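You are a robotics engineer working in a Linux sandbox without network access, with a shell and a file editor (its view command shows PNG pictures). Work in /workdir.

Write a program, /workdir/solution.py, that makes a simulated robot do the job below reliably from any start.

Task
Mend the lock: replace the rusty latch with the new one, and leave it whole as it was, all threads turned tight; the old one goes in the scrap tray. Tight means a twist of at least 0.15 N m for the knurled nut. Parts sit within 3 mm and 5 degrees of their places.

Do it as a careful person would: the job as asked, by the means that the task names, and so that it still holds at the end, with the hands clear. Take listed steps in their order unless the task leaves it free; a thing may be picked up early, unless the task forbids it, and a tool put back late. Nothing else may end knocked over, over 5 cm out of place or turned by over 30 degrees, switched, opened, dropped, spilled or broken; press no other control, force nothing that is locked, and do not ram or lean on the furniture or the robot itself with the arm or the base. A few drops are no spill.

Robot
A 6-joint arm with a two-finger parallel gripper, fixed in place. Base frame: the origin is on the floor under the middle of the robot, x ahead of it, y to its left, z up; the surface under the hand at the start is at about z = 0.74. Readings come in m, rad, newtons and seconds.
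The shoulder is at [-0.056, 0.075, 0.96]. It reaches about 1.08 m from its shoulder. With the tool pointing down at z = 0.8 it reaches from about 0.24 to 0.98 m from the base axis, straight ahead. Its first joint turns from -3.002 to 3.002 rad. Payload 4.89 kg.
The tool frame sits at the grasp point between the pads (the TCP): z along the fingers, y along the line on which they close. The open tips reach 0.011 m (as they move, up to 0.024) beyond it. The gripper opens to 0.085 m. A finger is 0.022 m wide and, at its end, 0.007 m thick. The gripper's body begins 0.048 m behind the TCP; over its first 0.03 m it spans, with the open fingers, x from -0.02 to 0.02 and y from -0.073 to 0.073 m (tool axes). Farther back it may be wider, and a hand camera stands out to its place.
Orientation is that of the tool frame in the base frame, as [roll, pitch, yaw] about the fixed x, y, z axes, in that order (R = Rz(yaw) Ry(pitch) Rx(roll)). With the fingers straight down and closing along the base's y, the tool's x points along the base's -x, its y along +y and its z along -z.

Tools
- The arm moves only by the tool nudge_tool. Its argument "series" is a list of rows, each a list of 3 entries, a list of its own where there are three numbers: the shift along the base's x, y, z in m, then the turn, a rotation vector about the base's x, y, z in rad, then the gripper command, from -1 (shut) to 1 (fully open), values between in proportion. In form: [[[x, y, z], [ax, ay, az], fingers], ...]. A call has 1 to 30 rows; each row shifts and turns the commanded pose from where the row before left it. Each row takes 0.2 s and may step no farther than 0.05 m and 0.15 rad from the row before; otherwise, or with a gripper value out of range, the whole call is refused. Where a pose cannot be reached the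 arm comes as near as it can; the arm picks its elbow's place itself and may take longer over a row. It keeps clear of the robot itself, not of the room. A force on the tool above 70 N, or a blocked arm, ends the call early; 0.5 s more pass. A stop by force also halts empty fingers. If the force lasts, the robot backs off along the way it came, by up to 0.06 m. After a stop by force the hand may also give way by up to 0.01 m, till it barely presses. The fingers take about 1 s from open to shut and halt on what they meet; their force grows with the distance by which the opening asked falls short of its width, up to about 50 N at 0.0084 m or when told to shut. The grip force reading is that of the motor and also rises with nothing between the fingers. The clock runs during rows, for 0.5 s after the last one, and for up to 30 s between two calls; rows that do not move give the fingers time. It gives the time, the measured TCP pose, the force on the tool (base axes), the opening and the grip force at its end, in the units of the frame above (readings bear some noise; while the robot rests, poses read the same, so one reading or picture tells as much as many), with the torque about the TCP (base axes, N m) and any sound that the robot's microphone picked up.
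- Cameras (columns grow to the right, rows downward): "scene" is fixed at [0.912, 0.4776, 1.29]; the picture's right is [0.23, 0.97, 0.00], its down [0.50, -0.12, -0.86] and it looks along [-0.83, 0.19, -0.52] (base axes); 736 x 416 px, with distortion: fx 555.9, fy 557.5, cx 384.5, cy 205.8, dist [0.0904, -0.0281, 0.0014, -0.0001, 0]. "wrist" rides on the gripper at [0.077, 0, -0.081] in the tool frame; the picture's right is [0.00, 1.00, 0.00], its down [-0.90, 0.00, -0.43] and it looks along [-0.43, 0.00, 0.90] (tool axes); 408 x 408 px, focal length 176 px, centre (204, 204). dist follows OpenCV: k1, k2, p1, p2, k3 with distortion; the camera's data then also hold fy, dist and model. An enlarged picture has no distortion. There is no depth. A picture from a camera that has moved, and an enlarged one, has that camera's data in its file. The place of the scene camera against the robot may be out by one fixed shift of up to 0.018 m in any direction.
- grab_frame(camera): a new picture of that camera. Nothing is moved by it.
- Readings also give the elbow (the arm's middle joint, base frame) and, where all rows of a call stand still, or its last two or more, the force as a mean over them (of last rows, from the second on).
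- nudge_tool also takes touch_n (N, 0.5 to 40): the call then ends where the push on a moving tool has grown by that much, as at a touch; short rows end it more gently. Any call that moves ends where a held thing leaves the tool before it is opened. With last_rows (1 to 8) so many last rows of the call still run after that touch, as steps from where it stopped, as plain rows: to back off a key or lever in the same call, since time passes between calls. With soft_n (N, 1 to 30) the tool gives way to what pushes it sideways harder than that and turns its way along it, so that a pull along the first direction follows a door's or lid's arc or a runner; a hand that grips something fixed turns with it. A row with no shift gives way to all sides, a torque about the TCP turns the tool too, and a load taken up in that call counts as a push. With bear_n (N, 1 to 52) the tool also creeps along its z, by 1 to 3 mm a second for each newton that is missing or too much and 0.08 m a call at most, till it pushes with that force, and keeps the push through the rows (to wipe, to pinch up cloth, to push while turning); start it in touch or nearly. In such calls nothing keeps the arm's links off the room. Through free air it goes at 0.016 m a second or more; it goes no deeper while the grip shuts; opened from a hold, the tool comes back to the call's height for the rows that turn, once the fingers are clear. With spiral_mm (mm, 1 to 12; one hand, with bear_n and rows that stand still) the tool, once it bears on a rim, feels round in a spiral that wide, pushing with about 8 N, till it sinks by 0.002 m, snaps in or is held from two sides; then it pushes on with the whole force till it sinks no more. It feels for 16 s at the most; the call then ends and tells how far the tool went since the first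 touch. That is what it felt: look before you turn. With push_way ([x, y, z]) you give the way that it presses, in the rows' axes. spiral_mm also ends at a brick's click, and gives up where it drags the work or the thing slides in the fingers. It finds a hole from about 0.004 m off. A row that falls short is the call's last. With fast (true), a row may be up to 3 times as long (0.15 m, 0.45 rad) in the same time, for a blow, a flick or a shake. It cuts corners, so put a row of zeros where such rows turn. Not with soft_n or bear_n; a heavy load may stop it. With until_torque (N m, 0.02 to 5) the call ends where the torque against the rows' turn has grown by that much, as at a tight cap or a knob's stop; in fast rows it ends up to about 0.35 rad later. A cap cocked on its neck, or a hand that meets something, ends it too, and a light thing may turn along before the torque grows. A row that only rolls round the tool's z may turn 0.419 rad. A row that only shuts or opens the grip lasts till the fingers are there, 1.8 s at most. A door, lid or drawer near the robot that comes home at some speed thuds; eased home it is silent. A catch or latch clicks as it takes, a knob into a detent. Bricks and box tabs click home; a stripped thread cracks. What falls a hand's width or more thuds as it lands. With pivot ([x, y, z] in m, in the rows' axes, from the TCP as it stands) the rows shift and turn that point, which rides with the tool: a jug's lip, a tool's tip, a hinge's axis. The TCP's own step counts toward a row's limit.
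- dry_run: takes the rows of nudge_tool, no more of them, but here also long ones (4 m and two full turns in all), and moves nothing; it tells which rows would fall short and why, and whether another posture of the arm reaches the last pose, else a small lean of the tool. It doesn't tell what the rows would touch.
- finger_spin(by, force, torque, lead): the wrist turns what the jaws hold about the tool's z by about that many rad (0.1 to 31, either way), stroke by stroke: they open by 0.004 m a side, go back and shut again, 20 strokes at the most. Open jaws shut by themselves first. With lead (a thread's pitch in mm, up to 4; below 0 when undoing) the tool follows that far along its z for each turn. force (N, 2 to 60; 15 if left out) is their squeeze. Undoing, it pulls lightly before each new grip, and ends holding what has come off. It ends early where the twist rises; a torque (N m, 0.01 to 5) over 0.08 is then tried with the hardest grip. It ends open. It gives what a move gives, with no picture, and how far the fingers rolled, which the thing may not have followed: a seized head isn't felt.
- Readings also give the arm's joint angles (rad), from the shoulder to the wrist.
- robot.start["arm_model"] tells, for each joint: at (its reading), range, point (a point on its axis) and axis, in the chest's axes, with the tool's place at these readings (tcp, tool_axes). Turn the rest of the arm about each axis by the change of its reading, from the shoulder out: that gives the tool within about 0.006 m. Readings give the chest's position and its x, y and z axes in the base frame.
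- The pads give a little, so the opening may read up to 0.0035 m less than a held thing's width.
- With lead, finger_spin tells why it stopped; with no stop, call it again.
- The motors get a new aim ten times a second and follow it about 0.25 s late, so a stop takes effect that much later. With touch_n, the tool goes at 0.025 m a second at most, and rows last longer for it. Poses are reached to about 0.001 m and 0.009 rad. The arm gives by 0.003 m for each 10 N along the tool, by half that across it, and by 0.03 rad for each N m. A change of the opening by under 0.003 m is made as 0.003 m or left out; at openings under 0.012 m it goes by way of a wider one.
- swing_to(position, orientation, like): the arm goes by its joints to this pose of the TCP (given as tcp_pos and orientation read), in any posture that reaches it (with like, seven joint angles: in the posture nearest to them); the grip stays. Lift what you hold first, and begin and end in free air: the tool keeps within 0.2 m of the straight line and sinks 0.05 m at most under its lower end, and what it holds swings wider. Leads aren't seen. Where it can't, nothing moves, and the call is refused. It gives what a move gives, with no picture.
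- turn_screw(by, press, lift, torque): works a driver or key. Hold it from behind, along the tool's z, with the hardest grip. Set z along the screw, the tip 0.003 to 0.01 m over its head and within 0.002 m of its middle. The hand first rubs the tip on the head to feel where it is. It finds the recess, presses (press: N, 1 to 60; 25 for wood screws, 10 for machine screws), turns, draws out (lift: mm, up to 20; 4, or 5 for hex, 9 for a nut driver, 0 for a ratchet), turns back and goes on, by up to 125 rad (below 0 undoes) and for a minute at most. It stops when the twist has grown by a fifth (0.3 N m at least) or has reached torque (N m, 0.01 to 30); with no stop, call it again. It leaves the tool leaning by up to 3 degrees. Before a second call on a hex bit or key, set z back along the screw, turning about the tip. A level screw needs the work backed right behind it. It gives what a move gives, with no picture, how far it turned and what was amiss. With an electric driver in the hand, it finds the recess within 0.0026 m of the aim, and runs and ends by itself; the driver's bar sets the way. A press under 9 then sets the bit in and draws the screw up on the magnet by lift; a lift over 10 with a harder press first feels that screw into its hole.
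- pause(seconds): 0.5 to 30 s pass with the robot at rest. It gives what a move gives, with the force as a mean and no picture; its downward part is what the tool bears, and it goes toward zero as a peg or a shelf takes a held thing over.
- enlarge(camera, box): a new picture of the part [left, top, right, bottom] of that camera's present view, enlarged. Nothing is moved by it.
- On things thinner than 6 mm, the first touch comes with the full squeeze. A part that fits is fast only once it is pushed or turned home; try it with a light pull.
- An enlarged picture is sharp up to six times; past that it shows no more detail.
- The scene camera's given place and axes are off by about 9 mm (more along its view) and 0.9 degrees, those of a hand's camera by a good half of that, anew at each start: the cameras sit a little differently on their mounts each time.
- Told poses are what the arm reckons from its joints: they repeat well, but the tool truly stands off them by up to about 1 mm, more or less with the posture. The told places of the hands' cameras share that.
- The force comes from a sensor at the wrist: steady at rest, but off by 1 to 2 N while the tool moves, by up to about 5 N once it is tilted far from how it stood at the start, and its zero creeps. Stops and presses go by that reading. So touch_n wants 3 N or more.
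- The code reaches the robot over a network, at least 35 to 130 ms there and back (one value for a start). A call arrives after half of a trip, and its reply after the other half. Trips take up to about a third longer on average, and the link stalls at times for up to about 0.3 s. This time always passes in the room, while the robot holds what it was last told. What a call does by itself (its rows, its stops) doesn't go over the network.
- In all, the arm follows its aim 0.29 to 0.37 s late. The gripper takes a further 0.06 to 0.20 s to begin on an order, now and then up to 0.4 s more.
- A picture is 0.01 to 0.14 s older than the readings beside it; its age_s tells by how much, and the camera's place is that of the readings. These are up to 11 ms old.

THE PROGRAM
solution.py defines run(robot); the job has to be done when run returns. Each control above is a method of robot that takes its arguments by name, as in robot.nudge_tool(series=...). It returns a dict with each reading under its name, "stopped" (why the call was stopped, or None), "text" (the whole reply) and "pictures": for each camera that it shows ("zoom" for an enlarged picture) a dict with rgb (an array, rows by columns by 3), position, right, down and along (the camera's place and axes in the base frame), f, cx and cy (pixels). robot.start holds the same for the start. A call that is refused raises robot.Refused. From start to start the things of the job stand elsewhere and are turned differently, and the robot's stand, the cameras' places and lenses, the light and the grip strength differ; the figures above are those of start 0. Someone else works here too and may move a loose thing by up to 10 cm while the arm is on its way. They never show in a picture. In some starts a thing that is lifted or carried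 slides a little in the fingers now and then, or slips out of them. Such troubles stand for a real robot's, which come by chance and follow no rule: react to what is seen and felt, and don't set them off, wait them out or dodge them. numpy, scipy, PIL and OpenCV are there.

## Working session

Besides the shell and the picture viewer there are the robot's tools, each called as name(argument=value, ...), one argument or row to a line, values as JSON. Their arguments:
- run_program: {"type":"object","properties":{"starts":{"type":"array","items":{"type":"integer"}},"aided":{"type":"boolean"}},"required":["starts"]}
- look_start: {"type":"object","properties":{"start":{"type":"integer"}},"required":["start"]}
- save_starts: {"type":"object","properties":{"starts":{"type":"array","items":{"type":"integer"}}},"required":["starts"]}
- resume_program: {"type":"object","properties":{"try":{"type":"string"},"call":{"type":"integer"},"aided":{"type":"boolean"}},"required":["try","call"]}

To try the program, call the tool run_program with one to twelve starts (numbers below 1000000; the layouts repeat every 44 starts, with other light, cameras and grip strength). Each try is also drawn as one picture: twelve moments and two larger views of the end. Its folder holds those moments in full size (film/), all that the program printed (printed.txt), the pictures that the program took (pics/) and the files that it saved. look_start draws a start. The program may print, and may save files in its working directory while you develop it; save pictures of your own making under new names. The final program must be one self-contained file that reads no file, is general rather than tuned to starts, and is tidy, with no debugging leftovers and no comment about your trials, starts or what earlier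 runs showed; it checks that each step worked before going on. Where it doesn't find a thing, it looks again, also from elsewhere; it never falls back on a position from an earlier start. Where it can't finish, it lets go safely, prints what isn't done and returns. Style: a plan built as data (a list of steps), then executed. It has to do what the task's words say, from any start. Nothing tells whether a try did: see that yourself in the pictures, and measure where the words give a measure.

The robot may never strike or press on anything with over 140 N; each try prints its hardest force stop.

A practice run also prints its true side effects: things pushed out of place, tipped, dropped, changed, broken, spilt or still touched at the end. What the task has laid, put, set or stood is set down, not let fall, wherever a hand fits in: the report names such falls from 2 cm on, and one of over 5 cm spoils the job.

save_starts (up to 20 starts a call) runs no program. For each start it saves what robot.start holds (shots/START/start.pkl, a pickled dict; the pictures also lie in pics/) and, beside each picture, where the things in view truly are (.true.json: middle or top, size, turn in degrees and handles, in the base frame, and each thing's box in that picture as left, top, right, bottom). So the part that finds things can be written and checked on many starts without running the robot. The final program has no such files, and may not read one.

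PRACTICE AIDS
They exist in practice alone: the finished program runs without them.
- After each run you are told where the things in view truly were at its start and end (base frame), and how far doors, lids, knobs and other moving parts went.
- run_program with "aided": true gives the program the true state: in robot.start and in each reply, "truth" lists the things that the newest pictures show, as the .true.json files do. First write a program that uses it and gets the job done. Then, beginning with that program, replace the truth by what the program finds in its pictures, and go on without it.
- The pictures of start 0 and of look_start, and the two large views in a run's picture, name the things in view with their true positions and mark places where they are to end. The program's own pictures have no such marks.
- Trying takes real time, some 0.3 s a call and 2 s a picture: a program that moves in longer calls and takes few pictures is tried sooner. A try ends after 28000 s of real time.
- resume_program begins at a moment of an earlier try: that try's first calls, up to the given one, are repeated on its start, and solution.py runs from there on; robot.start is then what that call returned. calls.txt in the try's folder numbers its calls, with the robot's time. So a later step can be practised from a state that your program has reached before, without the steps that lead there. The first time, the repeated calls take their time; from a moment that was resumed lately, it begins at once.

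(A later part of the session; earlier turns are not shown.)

View /workdir/pics/scenes0.png

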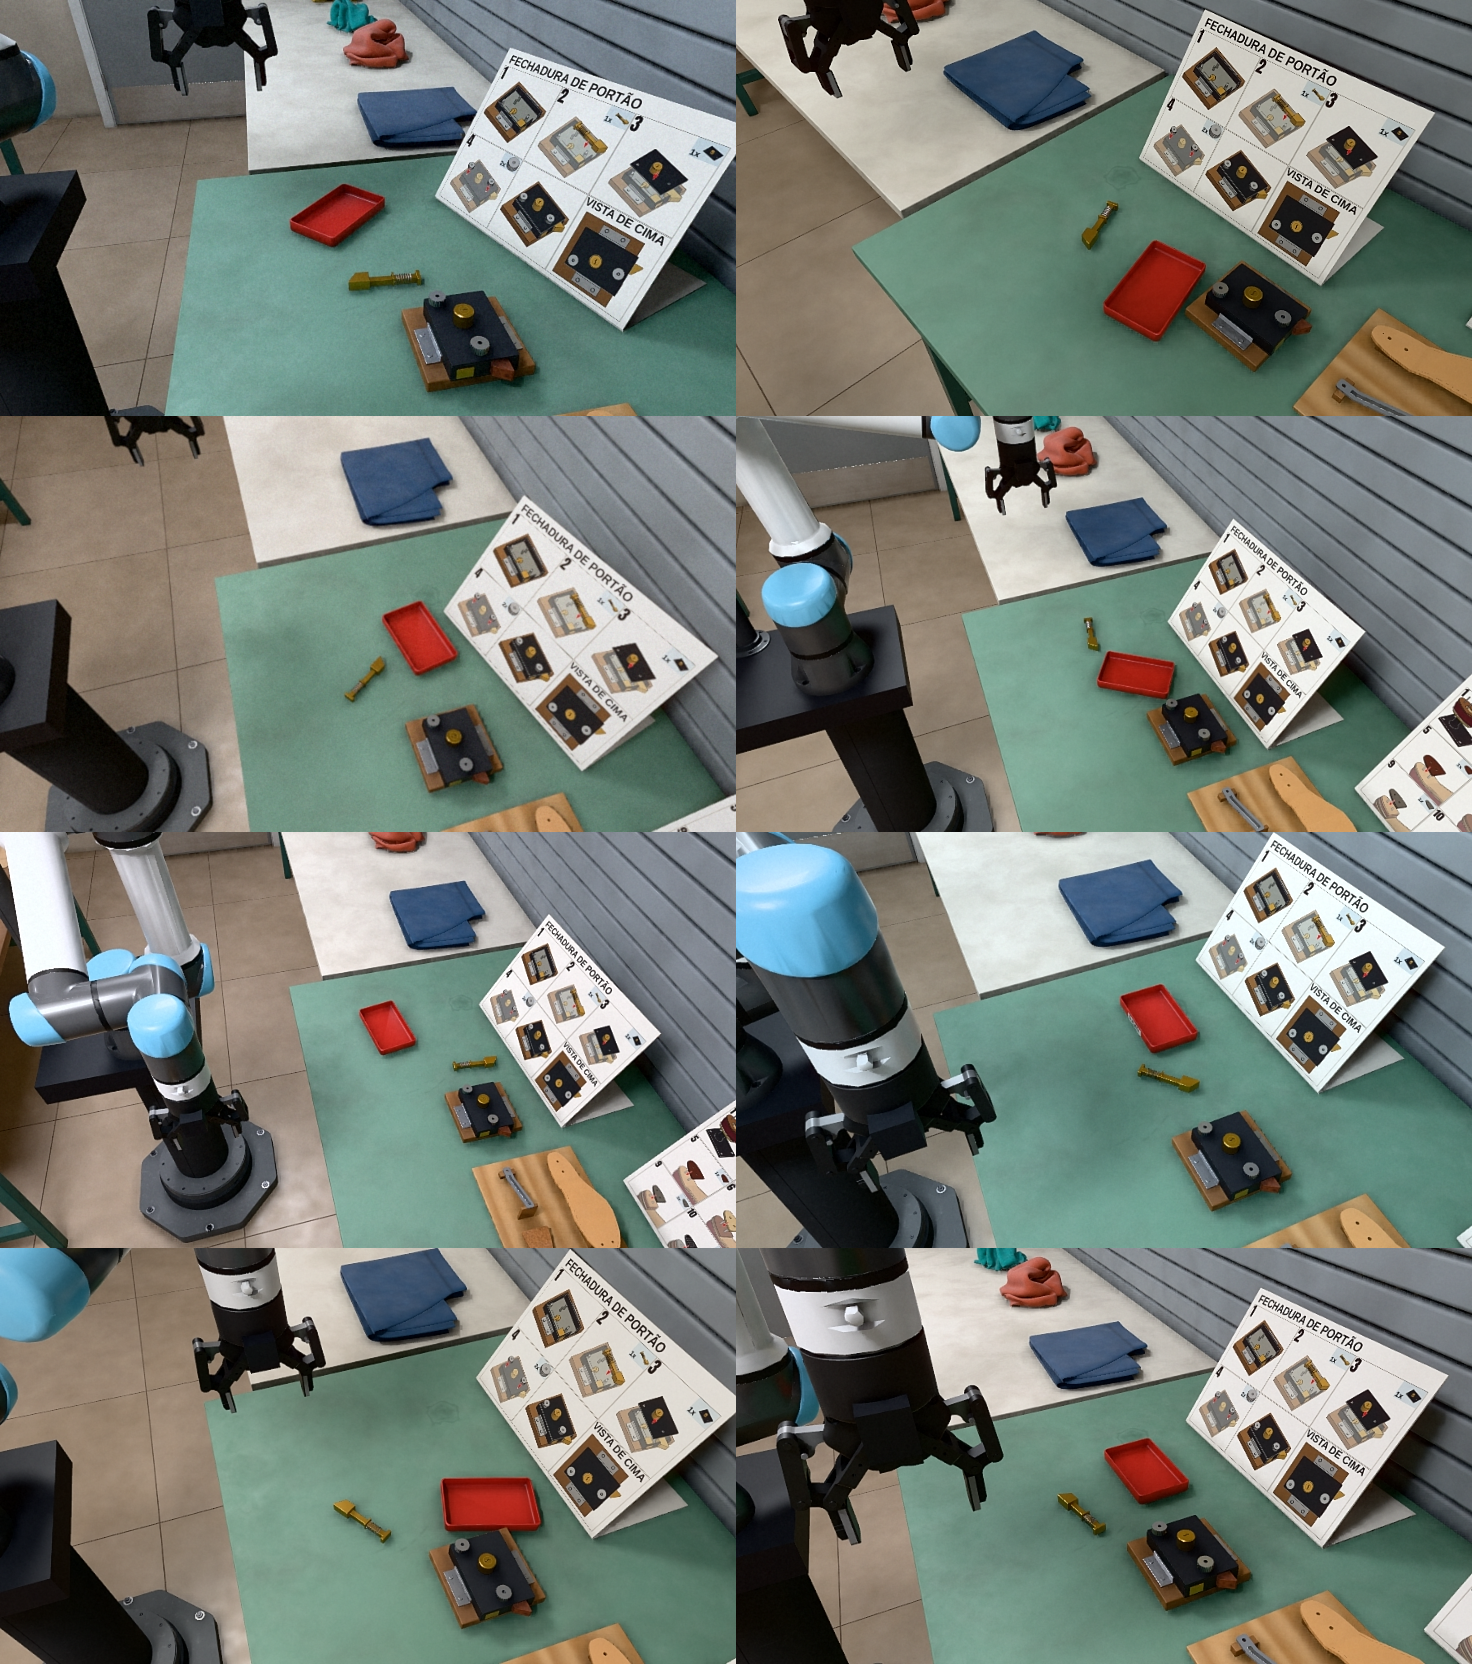

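View /workdir/pics/scenes1.png

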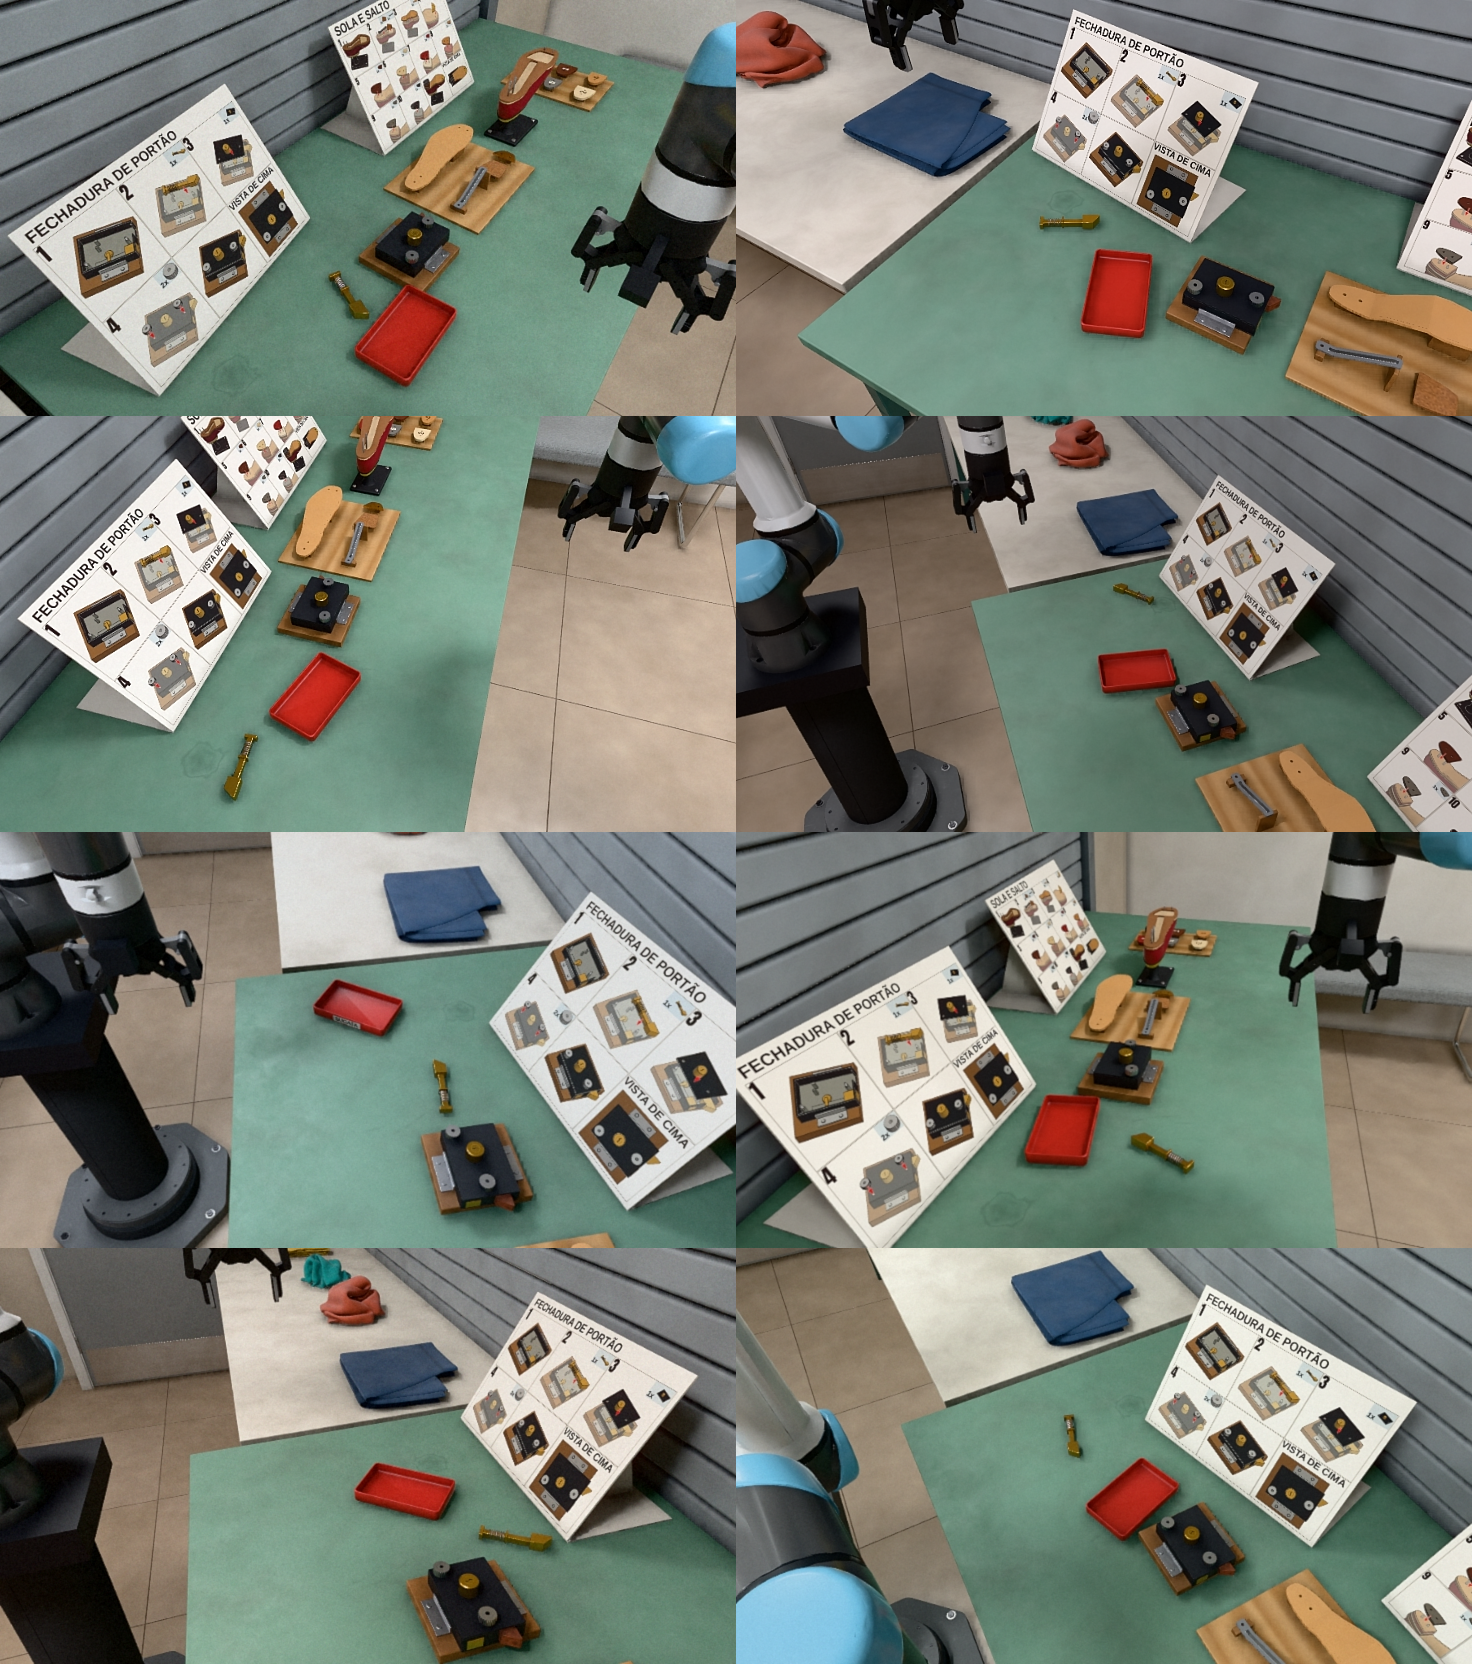

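save_starts(
  starts=[32,33,34,35,36,37,38,39,40,41,42,43],
)

```text
shots/32: start.pkl, pics/000_scene.true.json, pics/000_wrist.true.json
shots/33: start.pkl, pics/000_scene.true.json, pics/000_wrist.true.json
shots/34: start.pkl, pics/000_scene.true.json, pics/000_wrist.true.json
shots/35: start.pkl, pics/000_scene.true.json, pics/000_wrist.true.json
shots/36: start.pkl, pics/000_scene.true.json, pics/000_wrist.true.json
shots/37: start.pkl, pics/000_scene.true.json, pics/000_wrist.true.json
shots/38: start.pkl, pics/000_scene.true.json, pics/000_wrist.true.json
shots/39: start.pkl, pics/000_scene.true.json, pics/000_wrist.true.json
shots/40: start.pkl, pics/000_scene.true.json, pics/000_wrist.true.json
shots/41: start.pkl, pics/000_scene.true.json, pics/000_wrist.true.json
shots/42: start.pkl, pics/000_scene.true.json, pics/000_wrist.true.json
shots/43: start.pkl, pics/000_scene.true.json, pics/000_wrist.true.json
```

```bash
cd /workdir; cat > solution.py <<'E'
import numpy as np, pickle
from scipy.spatial.transform import Rotation as Rot
def Rof(r): return Rot.from_euler('xyz', r['orientation'])
def down(yaw): return Rot.from_euler('z',yaw)*Rot.from_euler('y',np.pi)
def run(robot):
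    st={'p':np.array(robot.start['tcp_pos']),'R':Rof(robot.start)}
    print(robot.start.get('truth'))
    def go(p,R,g=1):
        d=np.array(p)-st['p']; rv=(R*st['R'].inv()).as_rotvec()
        n=int(max(1,np.ceil(np.linalg.norm(d)/0.04),np.ceil(np.linalg.norm(rv)/0.14)))
        r=robot.nudge_tool(series=[[list(d/n),list(rv/n),g]]*n)
        st['p']=np.array(p);st['R']=R
        print(r['text'], list(r['pictures']))
        return r
    for box in ([470,50,600,170],[520,90,650,210],[600,110,736,230],[440,130,570,250],[530,190,670,320],[390,270,550,400],[335,255,435,305]):
        r=robot.enlarge(camera='scene',box=box)
        print(r['text'],{k:(v.shape if k=='rgb' else v) for k,v in r['pictures']['zoom'].items()})
    go([0.405,0.70,0.95],down(0))
    r=robot.grab_frame(camera='wrist')
    go([0.405,0.70,0.86],down(0))
    r=robot.grab_frame(camera='wrist')
    r=robot.enlarge(camera='wrist',box=[104,104,304,304])
    print(r['text'],{k:(v.shape if k=='rgb' else v) for k,v in r['pictures']['zoom'].items()})
    go([0.25,0.624,0.86],down(0))
    r=robot.grab_frame(camera='wrist')
    go([0.25,0.624,0.80],down(0))
    r=robot.enlarge(camera='wrist',box=[104,104,304,304])
E

```

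```text
(no output)
```

run_program(
  starts=[0],
  aided=true,
)

```text
start 0: the program ran to its end; ended at 7 s after 16 calls; force stops 0; side effects: none; picture: runs/004_start0/film.png
truly, at the start (base frame, m): new latch middle [0.25, 0.624, 0.748], turned -95.0 degrees; lock cover middle [0.405, 0.7, 0.794], turned 0.0 degrees; knurled nut middle [0.358, 0.672, 0.791], turned 0.0 degrees; knurled nut middle [0.449, 0.697, 0.791], turned 0.0 degrees; rusty latch middle [0.426, 0.719, 0.769], turned 0.0 degrees; scrap tray top [0.054, 0.583, 0.744], turned -46.0 degrees; scrap tray middle [0.054, 0.583, 0.751], turned -46.0 degrees
truly, at the end (base frame, m): new latch middle [0.25, 0.624, 0.748], turned -95.0 degrees; lock cover middle [0.405, 0.7, 0.794], turned 0.0 degrees; knurled nut middle [0.358, 0.672, 0.791], turned 0.0 degrees; knurled nut middle [0.449, 0.697, 0.791], turned 0.0 degrees; rusty latch middle [0.426, 0.719, 0.769], turned 0.0 degrees; scrap tray middle [0.054, 0.583, 0.751], turned -46.0 degrees; leaflet middle [0.186, 0.936, 0.873], turned 20.0 degrees; parts board middle [0.655, 0.74, 0.767], turned 0.0 degrees; leather sole middle [0.655, 0.799, 0.779], turned 0.0 degrees
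0.5039, -0.1169, -0.8558]), 'along': array([-0.8337,  0.1934, -0.5173]), 'f': 1806.2, 'cx': 92.6, 'cy': -206.0, 'age_s': 0.069, 'rgb': (416, 736, 3)}
7.37 times; it has an f, cx and cy of its own {'position': array([0.912 , 0.4776, 1.29  ]), 'right': array([0.226 , 0.9741, 0.    ]), 'down': array([ 0.5039, -0.1169, -0.8558]), 'along': array([-0.8337,  0.1934, -0.5173]), 'f': 4096.7, 'cx': 364.3, 'cy': -335.8, 'age_s': 0.052, 'rgb': (416, 736, 3)}
time: 3.1
tcp_pos: [0.4053, 0.7006, 0.9504]
orientation: [-3.14, -0.002, -3.14]
ft_force: [0.5, -0.1, -0.5]
wrist_torque: [0.02, 0.07, 0.0]
gripper_width: 0.0852
grip_force: 0.0
joint angles: [0.941, 0.74, 0.0, 1.04, 1.777, 1.569, 0.939]
elbow: [0.223, 0.2361, 1.2741]
joints allow a turn about the tool's z of: [2.094, -4.014]
chest position: [0.0001, 0.0002, 0.96]
chest axes: [[1.0, 0.0, 0.0], [0.0, 1.0, -0.0001], [0.0, 0.0001, 1.0]] []
time: 4.4
tcp_pos: [0.405, 0.7006, 0.8603]
orientation: [-3.142, -0.002, -3.14]
ft_force: [0.1, -0.6, 0.3]
wrist_torque: [0.1, 0.0, 0.0]
gripper_width: 0.0852
grip_force: 0.2
joint angles: [0.941, 0.81, 0.0, 1.157, 1.965, 1.569, 0.939]
elbow: [0.236, 0.2529, 1.253]
joints allow a turn about the tool's z of: [2.094, -4.014]
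chest position: [-0.0, 0.0001, 0.96]
chest axes: [[1.0, 0.0, 0.0], [0.0, 1.0, 0.0], [0.0, 0.0, 1.0]] []
2.04 times; it has an f, cx and cy of its own {'position': array([0.3283, 0.6997, 0.9422]), 'right': array([-6.e-04,  1.e+00, -0.e+00]), 'down': array([9.029e-01, 6.000e-04, 4.298e-01]), 'along': array([ 4.298e-01,  3.000e-04, -9.029e-01]), 'f': 359.9, 'cx': 204.0, 'cy': 204.0, 'age_s': 0.021, 'rgb': (408, 408, 3)}
time: 6.1
tcp_pos: [0.2496, 0.6242, 0.86]
orientation: [3.14, 0.002, -3.14]
ft_force: [0.5, 0.0, 0.1]
wrist_torque: [0.01, 0.09, -0.02]
gripper_width: 0.0852
grip_force: 0.0
joint angles: [1.068, 0.534, 0.0, 1.646, 2.182, 1.571, 1.068]
elbow: [0.1578, 0.1932, 1.3259]
joints allow a turn about the tool's z of: [1.92, -4.014]
chest position: [-0.0, 0.0001, 0.96]
chest axes: [[1.0, 0.0, 0.0], [0.0, 1.0, 0.0], [0.0, 0.0, 1.0]] []
time: 7.2
tcp_pos: [0.25, 0.6243, 0.8003]
orientation: [-3.141, -0.002, -3.14]
ft_force: [0.3, -0.5, 0.3]
wrist_torque: [0.07, 0.04, 0.02]
gripper_width: 0.0852
grip_force: 0.0
joint angles: [1.068, 0.623, 0.0, 1.682, 2.306, 1.569, 1.066]
elbow: [0.1729, 0.221, 1.3049]
joints allow a turn about the tool's z of: [1.92, -4.014]
chest position: [-0.0, 0.0001, 0.96]
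chest axes: [[1.0, 0.0, 0.0], [0.0, 1.0, 0.0], [0.0, 0.0, 1.0]] []
```

```bash
cd /workdir; ls -R runs/004_start0; cat runs/004_start0/calls.txt; head -c 1500 runs/004_start0/printed.txt
```

```text
runs/004_start0:
calls.txt
film
film.png
pics
printed.txt
solution.py

runs/004_start0/film:
00_0s.png
01_0s.png
02_0s.png
03_6s.png
04_6s.png
05_6s.png
06_6s.png
07_6s.png
08_6s.png
09_7s.png
10_7s.png
11_7s.png

runs/004_start0/pics:
000_scene.json
000_scene.png
000_wrist.json
000_wrist.png
001_zoom.json
001_zoom.png
002_zoom.json
002_zoom.png
003_zoom.json
003_zoom.png
004_zoom.json
004_zoom.png
005_zoom.json
005_zoom.png
006_zoom.json
006_zoom.png
007_zoom.json
007_zoom.png
009_wrist.json
009_wrist.png
011_wrist.json
011_wrist.png
012_zoom.json
012_zoom.png
015_wrist.json
015_wrist.png
017_zoom.json
017_zoom.png
1 0.1 s enlarge
2 0.1 s enlarge
3 0.2 s enlarge
4 0.2 s enlarge
5 0.3 s enlarge
6 0.3 s enlarge
7 0.4 s enlarge
8 3.1 s nudge_tool
9 3.1 s grab_frame
10 4.4 s nudge_tool
11 4.4 s grab_frame
12 4.5 s enlarge
13 6.1 s nudge_tool
14 6.2 s grab_frame
15 7.2 s nudge_tool
16 7.3 s enlarge
[{'name': 'new latch', 'centre': [0.25, 0.624, 0.748], 'size': [0.111, 0.022, 0.017], 'yaw': -95.0, 'tilt': 0, 'foot_top_z': [0.74, 0.757]}, {'name': 'lock cover', 'centre': [0.405, 0.7, 0.794], 'size': [0.12, 0.086, 0.024], 'yaw': 0.0, 'tilt': 0, 'foot_top_z': [0.782, 0.806]}, {'name': 'knurled nut', 'centre': [0.358, 0.672, 0.791], 'size': [0.022, 0.021, 0.013], 'yaw': 0.0, 'tilt': 0, 'foot_top_z': [0.785, 0.798]}, {'name': 'knurled nut', 'centre': [0.449, 0.697, 0.791], 'size': [0.022, 0.021, 0.013], 'yaw': 0.0, 'tilt': 0, 'foot_top_z': [0.785, 0.798]}, {'name': 'rusty latch', 'centre': [0.426, 0.719, 0.769], 'size': [0.111, 0.022, 0.017], 'yaw': 0.0, 'tilt': 0, 'foot_top_z': [0.761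, 0.778]}, {'name': 'scrap tray', 'top': [0.054, 0.583, 0.744], 'size': [0.148, 0.088], 'yaw': -46.0}, {'name': 'scrap tray', 'centre': [0.054, 0.583, 0.751], 'size': [0.16, 0.1, 0.022], 'yaw': -46.0, 'tilt': 0, 'foot_top_z': [0.74, 0.762]}]
3.50 times; it has an f, cx and cy of its own {'position': array([0.912 , 0.4776, 1.29  ]), 'right': array([0.226 , 0.9741, 0.    ]), 'down': array([ 0.5039, -0.1169, -0.8558]), 'along': array([-0.8337,  0.1934, -0.5173]), 'f': 1946.5, 'cx': -153.1, 'cy': 539.7, 'age_s': 0.045, 'rgb': (416, 736, 3)}
3.50 times; it has an f, cx and cy of its own {'position': array([0.912 , 0.4776, 1.29  ]), 'right': array([0.226 , 0.9741, 0.    ]), 'down': array([ 0.5039, -0.1169, -0.8558]), 'along': array([-0.8337,  0.1934, -0.5173]), 'f': 1947.8, 'cx': -324.3, 'cy': 401.4, 
```

```bash
cd /workdir; cat > mont.py <<'E'
import sys,cv2,numpy as np
# usage: mont.py out cols height files...
out,cols,h=sys.argv[1],int(sys.argv[2]),int(sys.argv[3])
ims=[]
for f in sys.argv[4:]:
    im=cv2.imread(f); s=h/im.shape[0]
    im=cv2.resize(im,None,fx=s,fy=s,interpolation=cv2.INTER_CUBIC if s>1 else cv2.INTER_AREA)
    cv2.putText(im,'/'.join(f.split('/')[-3::2])[-32:],(3,14),0,0.45,(0,255,255),1)
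    ims.append(im)
w=max(i.shape[1] for i in ims)
ims=[cv2.copyMakeBorder(i,0,h-i.shape[0] if h>i.shape[0] else 0,0,w-i.shape[1],0)[:h] for i in ims]
while len(ims)%cols: ims.append(np.zeros_like(ims[0]))
cv2.imwrite(out,np.vstack([np.hstack(ims[i:i+cols]) for i in range(0,len(ims),cols)]))
E
P=runs/004_start0/pics; python3 mont.py pics/m.png 2 416 $P/00[1-7]_zoom.png; python3 mont.py pics/m2.png 2 700 $P/009_wrist.png $P/011_wrist.png $P/012_zoom.png $P/017_zoom.png
```

```text
(no output)
```

View /workdir/pics/m.png

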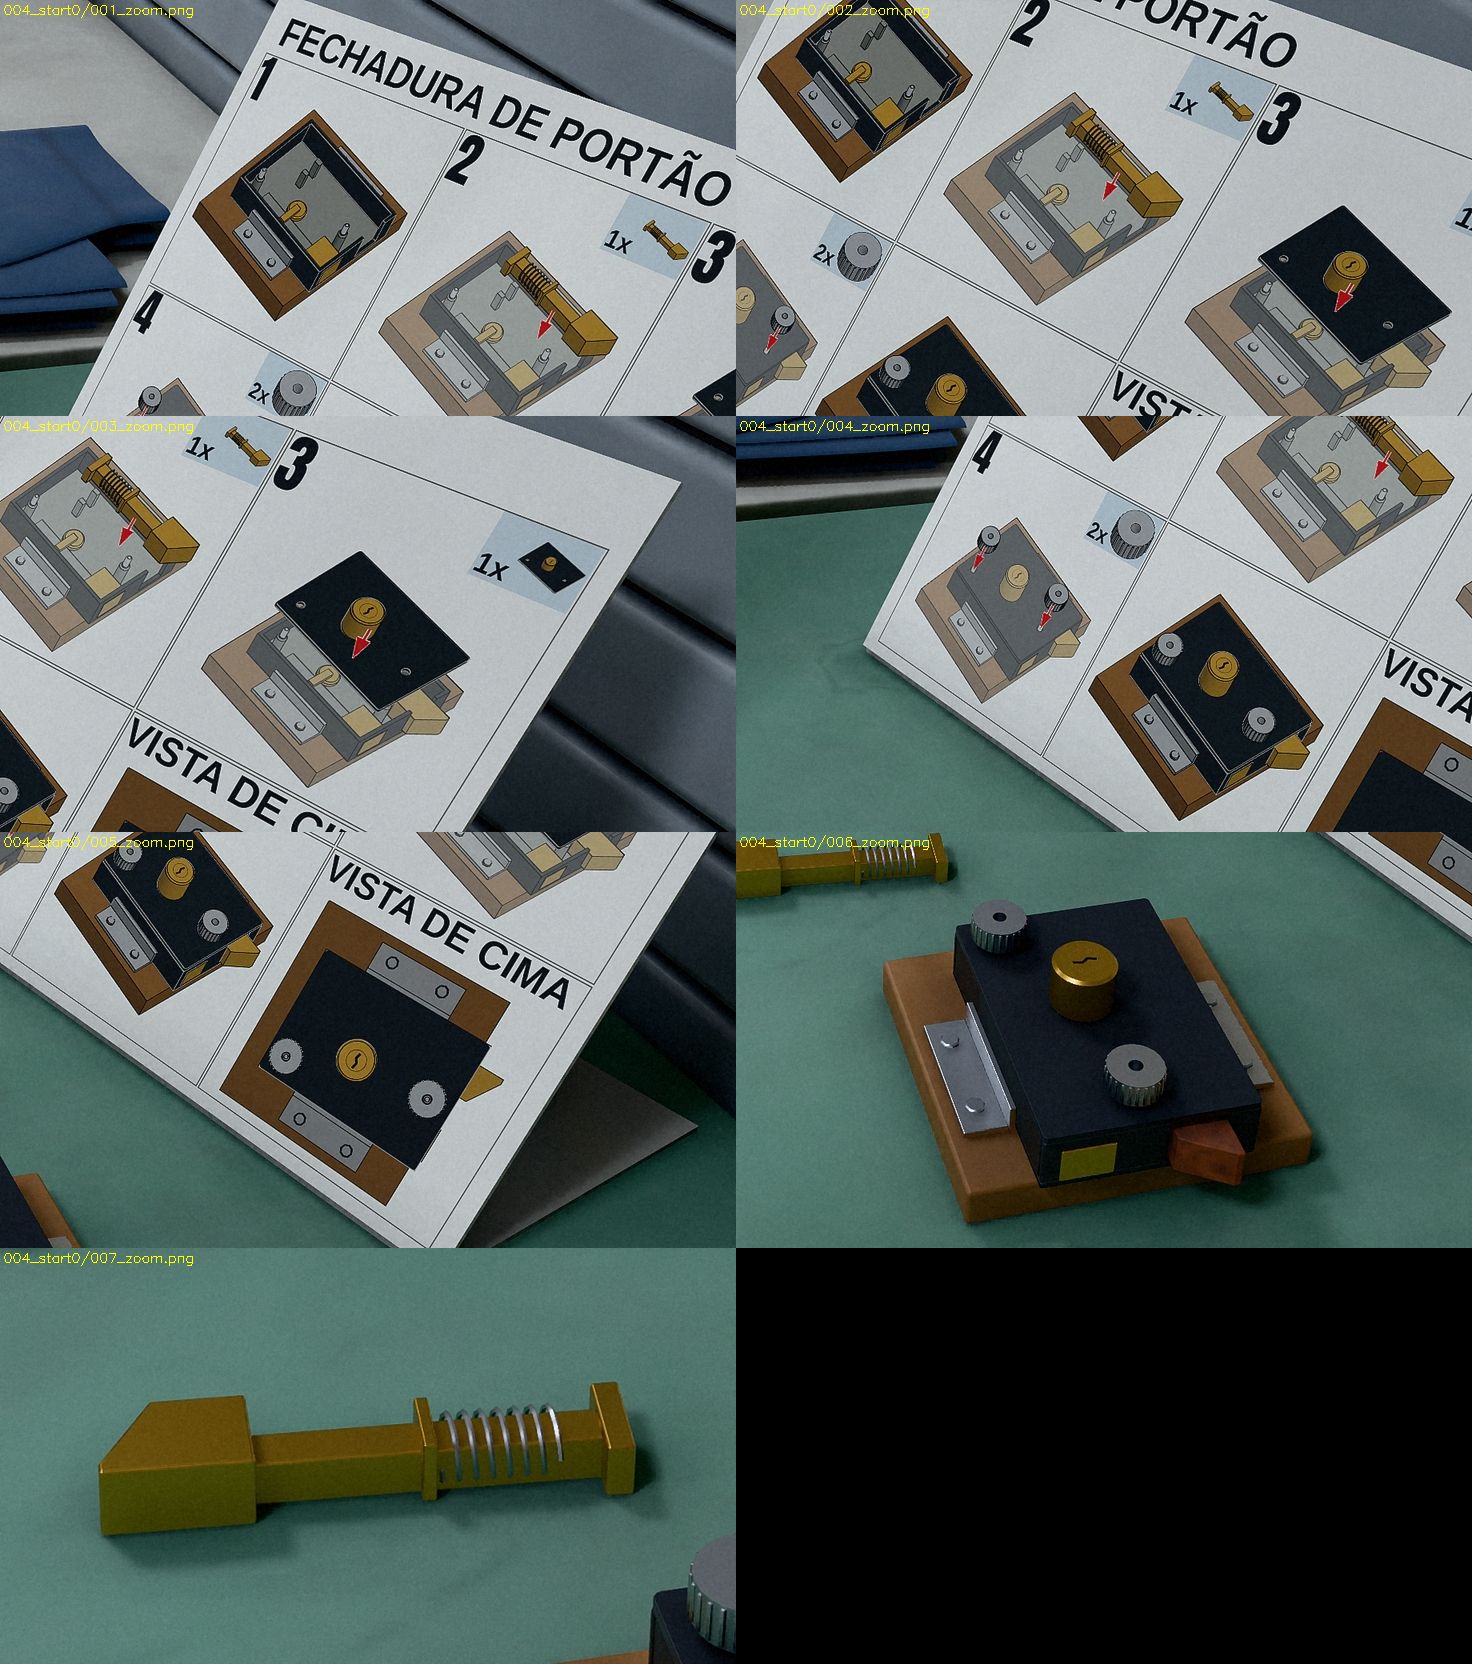

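View /workdir/pics/m2.png

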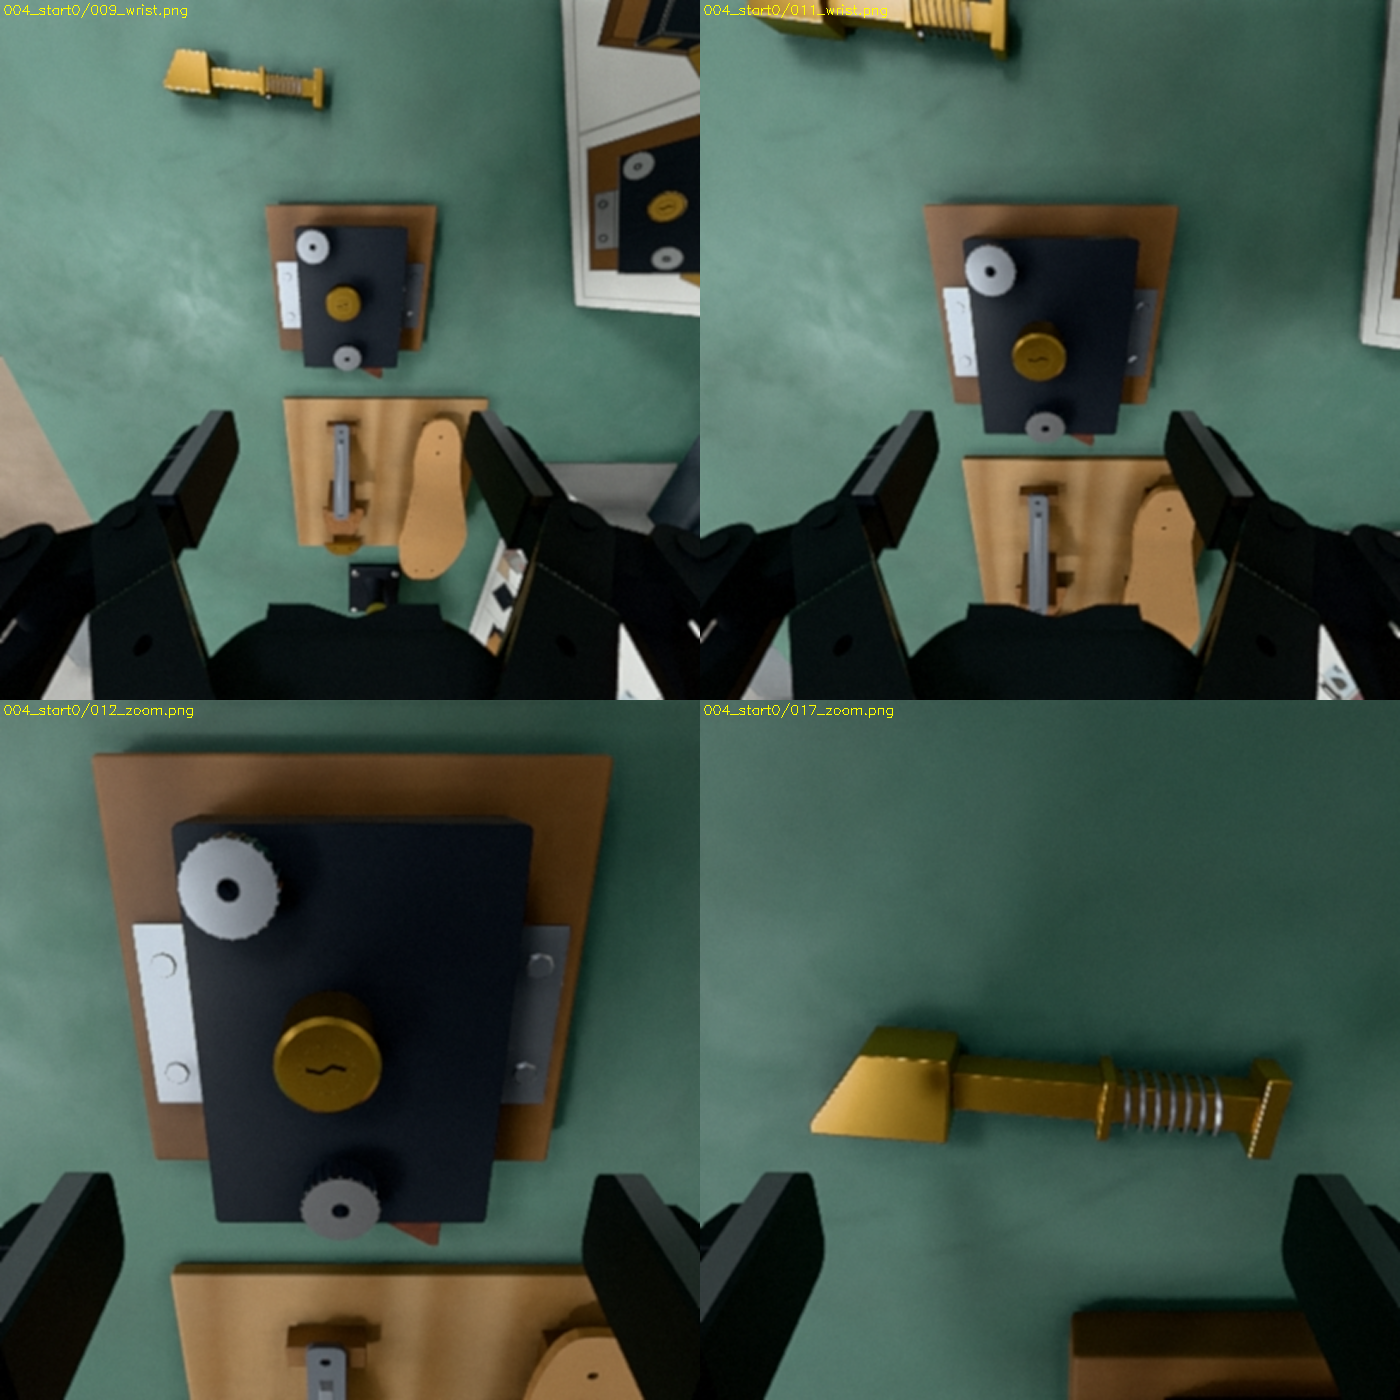

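```bash
cd /workdir; cat > summ2.py <<'E'
import pickle,json,numpy as np,cv2
ims=[]
for i in range(44):
    s=pickle.load(open(f'shots/{i}/start.pkl','rb'))
    t=json.load(open(f'shots/{i}/pics/000_scene.true.json'))['things']+json.load(open(f'shots/{i}/pics/000_wrist.true.json'))['things']
    d={x['name']:(x['centre'][:2],x['yaw']) for x in t if 'centre' in x}
    c=np.array(d['lock cover'][0])
    print(i,d['lock cover'],{k:(np.round(np.array(v[0])-c,3).tolist(),v[1]) for k,v in d.items() if k in('new latch','scrap tray','leaflet')}, round(s['pictures']['scene']['f']))
    # top-down rectification
    p=s['pictures']['scene']
    xs=c[0]+np.arange(-0.65,0.25,0.0025); ys=c[1]+np.arange(0.3,-0.4,-0.0025)
    X,Y=np.meshgrid(xs,ys); P=np.stack([X,Y,np.full_like(X,0.74)],-1)-p['position']
    x=P@p['right']/(P@p['along']); y=P@p['down']/(P@p['along']); r2=x*x+y*y
    k1,k2,p1,p2,k3=p.get('dist',np.zeros(5)); g=1+k1*r2+k2*r2*r2+k3*r2**3
    u=p['f']*(x*g+2*p1*x*y+p2*(r2+2*x*x))+p['cx']; v=p.get('fy',p['f'])*(y*g+p1*(r2+2*y*y)+2*p2*x*y)+p['cy']
    im=cv2.remap(p['rgb'],u.astype('f4'),v.astype('f4'),cv2.INTER_LINEAR)
    cv2.putText(im,str(i),(3,18),0,0.6,(255,255,0),2); ims.append(im)
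for k in range(2):
    I=ims[22*k:22*k+22]+[np.zeros_like(ims[0])]*2
    cv2.imwrite(f'pics/top{k}.png',np.vstack([np.hstack(I[4*r:4*r+4]) for r in range(6)])[...,::-1])
E
python3 summ2.py
cat > lib.py <<'E'
import numpy as np, pickle
from scipy.spatial.transform import Rotation as Rot
def Rof(r): return Rot.from_euler('xyz', r['orientation'])
def down(yaw): return Rot.from_euler('z',yaw)*Rot.from_euler('y',np.pi)
def G(w): return float(np.clip(w/0.085*2-1,-1,1))
class A:
    def __init__(s,robot,g=1):
        s.robot=robot; s.r=robot.start; s.g=g
    def show(s,tag):
        r=s.r
        print(tag,'t',r['time'],'p',r['tcp_pos'],'o',r['orientation'],'F',r['ft_force'],'T',r['wrist_torque'],'w',r['gripper_width'],r['grip_force'],'stop',r['stopped'])
        for l in r['text'].split('\n'):
            if l.split(':')[0] not in ('time','tcp_pos','orientation','ft_force','wrist_torque','gripper_width','grip_force','joint angles','elbow','chest position','chest axes',"joints allow a turn about the tool's z of"): print('    >',l)
    def go(s,p,R=None,g=None,step=0.04,tag='go',**kw):
        if g is not None: s.g=g
        d=np.array(p)-s.r['tcp_pos']; rv=np.zeros(3) if R is None else (R*Rof(s.r).inv()).as_rotvec()
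        n=int(max(1,np.ceil(np.linalg.norm(d)/step),np.ceil(np.linalg.norm(rv)/0.14)))
        s.r=s.robot.nudge_tool(series=[[list(d/n),list(rv/n),s.g]]*n,**kw); s.show(tag); return s.r
    def by(s,d,**kw): return s.go(np.array(s.r['tcp_pos'])+d,**kw)
    def grip(s,w):
        s.g=G(w); s.r=s.robot.nudge_tool(series=[[[0,0,0],[0,0,0],s.g]]); s.show('grip')
    def call(s,name,**kw):
        s.r=getattr(s.robot,name)(**kw); s.show(name); return s.r
    def zoom(s,box): return s.robot.enlarge(camera='wrist',box=box)
    def szoom(s,P,half=45):
        p=s.robot.start['pictures']['scene'] if 'scene' in s.robot.start.get('pictures',{}) else s.robot.grab_frame(camera='scene')['pictures']['scene']
        d=np.array(P)-p['position']; u=p['f']*(d@p['right'])/(d@p['along'])+p['cx']; v=p['f']*(d@p['down'])/(d@p['along'])+p['cy']
        r=s.robot.enlarge(camera='scene',box=[int(u-half*1.77),int(v-half),int(u+half*1.77),int(v+half)])
        for t in r.get('truth',[]): print('      ',t)
E
cat > body.py <<'E'
def run(robot):
    a=A(robot)
    a.go([0.30,0.55,0.86],down(0),G(0.04))
    for w in (0.085,0.06,0.04,0.03,0.022,0.012,0.0):
        a.go([0.30,0.52,0.775],down(0)); a.grip(w)
        a.by([0,0,-0.03],touch_n=4,step=0.002,tag='touch %g'%w)
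    a.go([0.30,0.52,0.86],down(0),G(0.036))
    a.go([0.358,0.672,0.85],down(0))
    a.go([0.358,0.672,0.811],down(0),step=0.01)
    a.zoom([144,200,264,320])
    a.grip(0)
    a.zoom([144,200,264,320])
    a.call('finger_spin',by=-6.28,force=30,torque=1.0,lead=-1.0)
    a.szoom([0.358,0.672,0.79])
    for i in range(3):
        a.call('finger_spin',by=-12.56,force=15,lead=-1.0)
        a.szoom([0.358,0.672,0.79])
        if a.r['gripper_width']<0.024: break
E
cat lib.py body.py > solution.py
```

```text
0 ([0.405, 0.7], 0.0) {'new latch': ([-0.155, -0.076], -95.0), 'scrap tray': ([-0.351, -0.117], -46.0)} 556
1 ([0.405, 0.75], 0.0) {'new latch': ([-0.301, -0.042], -70.0)} 556
2 ([0.405, 0.8], 0.0) {'new latch': ([-0.191, -0.112], 124.0)} 501
3 ([0.455, 0.65], 0.0) {'new latch': ([-0.355, -0.095], -13.0)} 556
4 ([0.455, 0.75], 0.0) {'new latch': ([-0.148, 0.037], 84.0)} 556
5 ([0.505, 0.7], 0.0) {'new latch': ([-0.195, -0.015], 43.0)} 556
6 ([0.355, 0.75], 0.0) {'new latch': ([-0.172, -0.154], -147.0)} 556
7 ([0.405, 0.65], 0.0) {'new latch': ([-0.183, -0.106], -166.0)} 556
8 ([0.405, 0.8], 0.0) {'new latch': ([-0.152, 0.032], -114.0), 'scrap tray': ([-0.156, -0.094], -178.0)} 556
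9 ([0.455, 0.65], 0.0) {'new latch': ([-0.324, 0.03], 30.0), 'leaflet': ([-0.296, 0.232], -11.0)} 556
10 ([0.505, 0.75], 0.0) {'new latch': ([-0.362, 0.009], -173.0)} 509
11 ([0.505, 0.75], 0.0) {'new latch': ([-0.43, 0.023], -143.0), 'scrap tray': ([-0.167, -0.076], -103.0)} 556
12 ([0.505, 0.75], 0.0) {'new latch': ([-0.177, -0.007], 172.0)} 536
13 ([0.455, 0.7], 0.0) {'new latch': ([-0.2, -0.116], 65.0)} 556
14 ([0.455, 0.65], 0.0) {'new latch': ([-0.117, 0.126], 56.0), 'scrap tray': ([-0.287, -0.001], -130.0)} 536
15 ([0.355, 0.65], 0.0) {'new latch': ([-0.346, -0.075], -19.0)} 556
16 ([0.505, 0.75], 0.0) {'new latch': ([-0.261, 0.033], 53.0), 'scrap tray': ([-0.114, -0.119], -61.0)} 556
17 ([0.505, 0.75], 0.0) {'new latch': ([-0.089, -0.235], 13.0)} 556
18 ([0.405, 0.8], 0.0) {'new latch': ([-0.166, -0.106], 82.0), 'scrap tray': ([-0.369, -0.132], -149.0)} 556
19 ([0.505, 0.75], 0.0) {'new latch': ([-0.316, -0.102], -34.0)} 556
20 ([0.455, 0.7], 0.0) {'new latch': ([-0.176, -0.122], -1.0)} 556
21 ([0.455, 0.7], 0.0) {'new latch': ([-0.341, -0.076], 174.0), 'scrap tray': ([-0.167, -0.145], -79.0)} 556
22 ([0.355, 0.65], 0.0) {'new latch': ([-0.156, 0.006], 138.0), 'scrap tray': ([-0.29, -0.167], 51.0), 'leaflet': ([-0.256, 0.264], 9.0)} 540
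23 ([0.505, 0.65], 0.0) {'new latch': ([-0.244, -0.136], 82.0), 'scrap tray': ([-0.168, 0.04], 110.0)} 556
24 ([0.405, 0.65], 0.0) {'new latch': ([-0.349, 0.017], 135.0), 'scrap tray': ([-0.148, -0.102], -17.0)} 556
25 ([0.455, 0.75], 0.0) {'new latch': ([-0.276, -0.167], 121.0)} 556
26 ([0.405, 0.8], 0.0) {'new latch': ([-0.286, -0.134], 101.0)} 556
27 ([0.405, 0.65], 0.0) {'new latch': ([-0.15, -0.148], -1.0), 'scrap tray': ([-0.208, 0.066], -122.0)} 556
28 ([0.455, 0.7], 0.0) {'new latch': ([-0.179, -0.214], 72.0)} 556
29 ([0.455, 0.8], 0.0) {'new latch': ([-0.175, -0.007], 17.0)} 556
30 ([0.505, 0.7], 0.0) {'new latch': ([-0.307, 0.012], -143.0)} 556
31 ([0.505, 0.65], 0.0) {'new latch': ([-0.37, -0.214], 58.0)} 556
32 ([0.405, 0.65], 0.0) {'new latch': ([-0.144, -0.146], 118.0)} 556
33 ([0.405, 0.8], 0.0) {'new latch': ([-0.226, -0.097], 80.0)} 556
34 ([0.711, 0.209], -45.0) {'new latch': ([-0.296, 0.276], 11.0), 'scrap tray': ([-0.214, 0.005], -161.0), 'leaflet': ([0.0, 0.285], -48.0)} 556
35 ([0.405, 0.8], 0.0) {'new latch': ([-0.226, 0.05], 173.0), 'scrap tray': ([-0.386, -0.102], -150.0)} 443
36 ([0.405, 0.75], 0.0) {'new latch': ([-0.101, -0.174], 6.0)} 556
37 ([0.505, 0.65], 0.0) {'new latch': ([-0.393, -0.041], 47.0)} 542
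38 ([0.455, 0.7], 0.0) {'new latch': ([-0.209, -0.127], -177.0), 'scrap tray': ([-0.197, 0.02], -165.0)} 556
39 ([0.817, 0.315], -45.0) {'new latch': ([-0.039, 0.182], -133.0)} 555
40 ([0.455, 0.75], 0.0) {'new latch': ([-0.241, -0.194], -154.0)} 556
41 ([0.455, 0.75], 0.0) {'new latch': ([-0.191, -0.16], 6.0)} 551
42 ([0.505, 0.65], 0.0) {'new latch': ([-0.202, -0.155], 4.0)} 500
43 ([0.405, 0.65], 0.0) {'new latch': ([-0.18, 0.083], 160.0), 'scrap tray': ([-0.131, -0.129], 113.0)} 556
```

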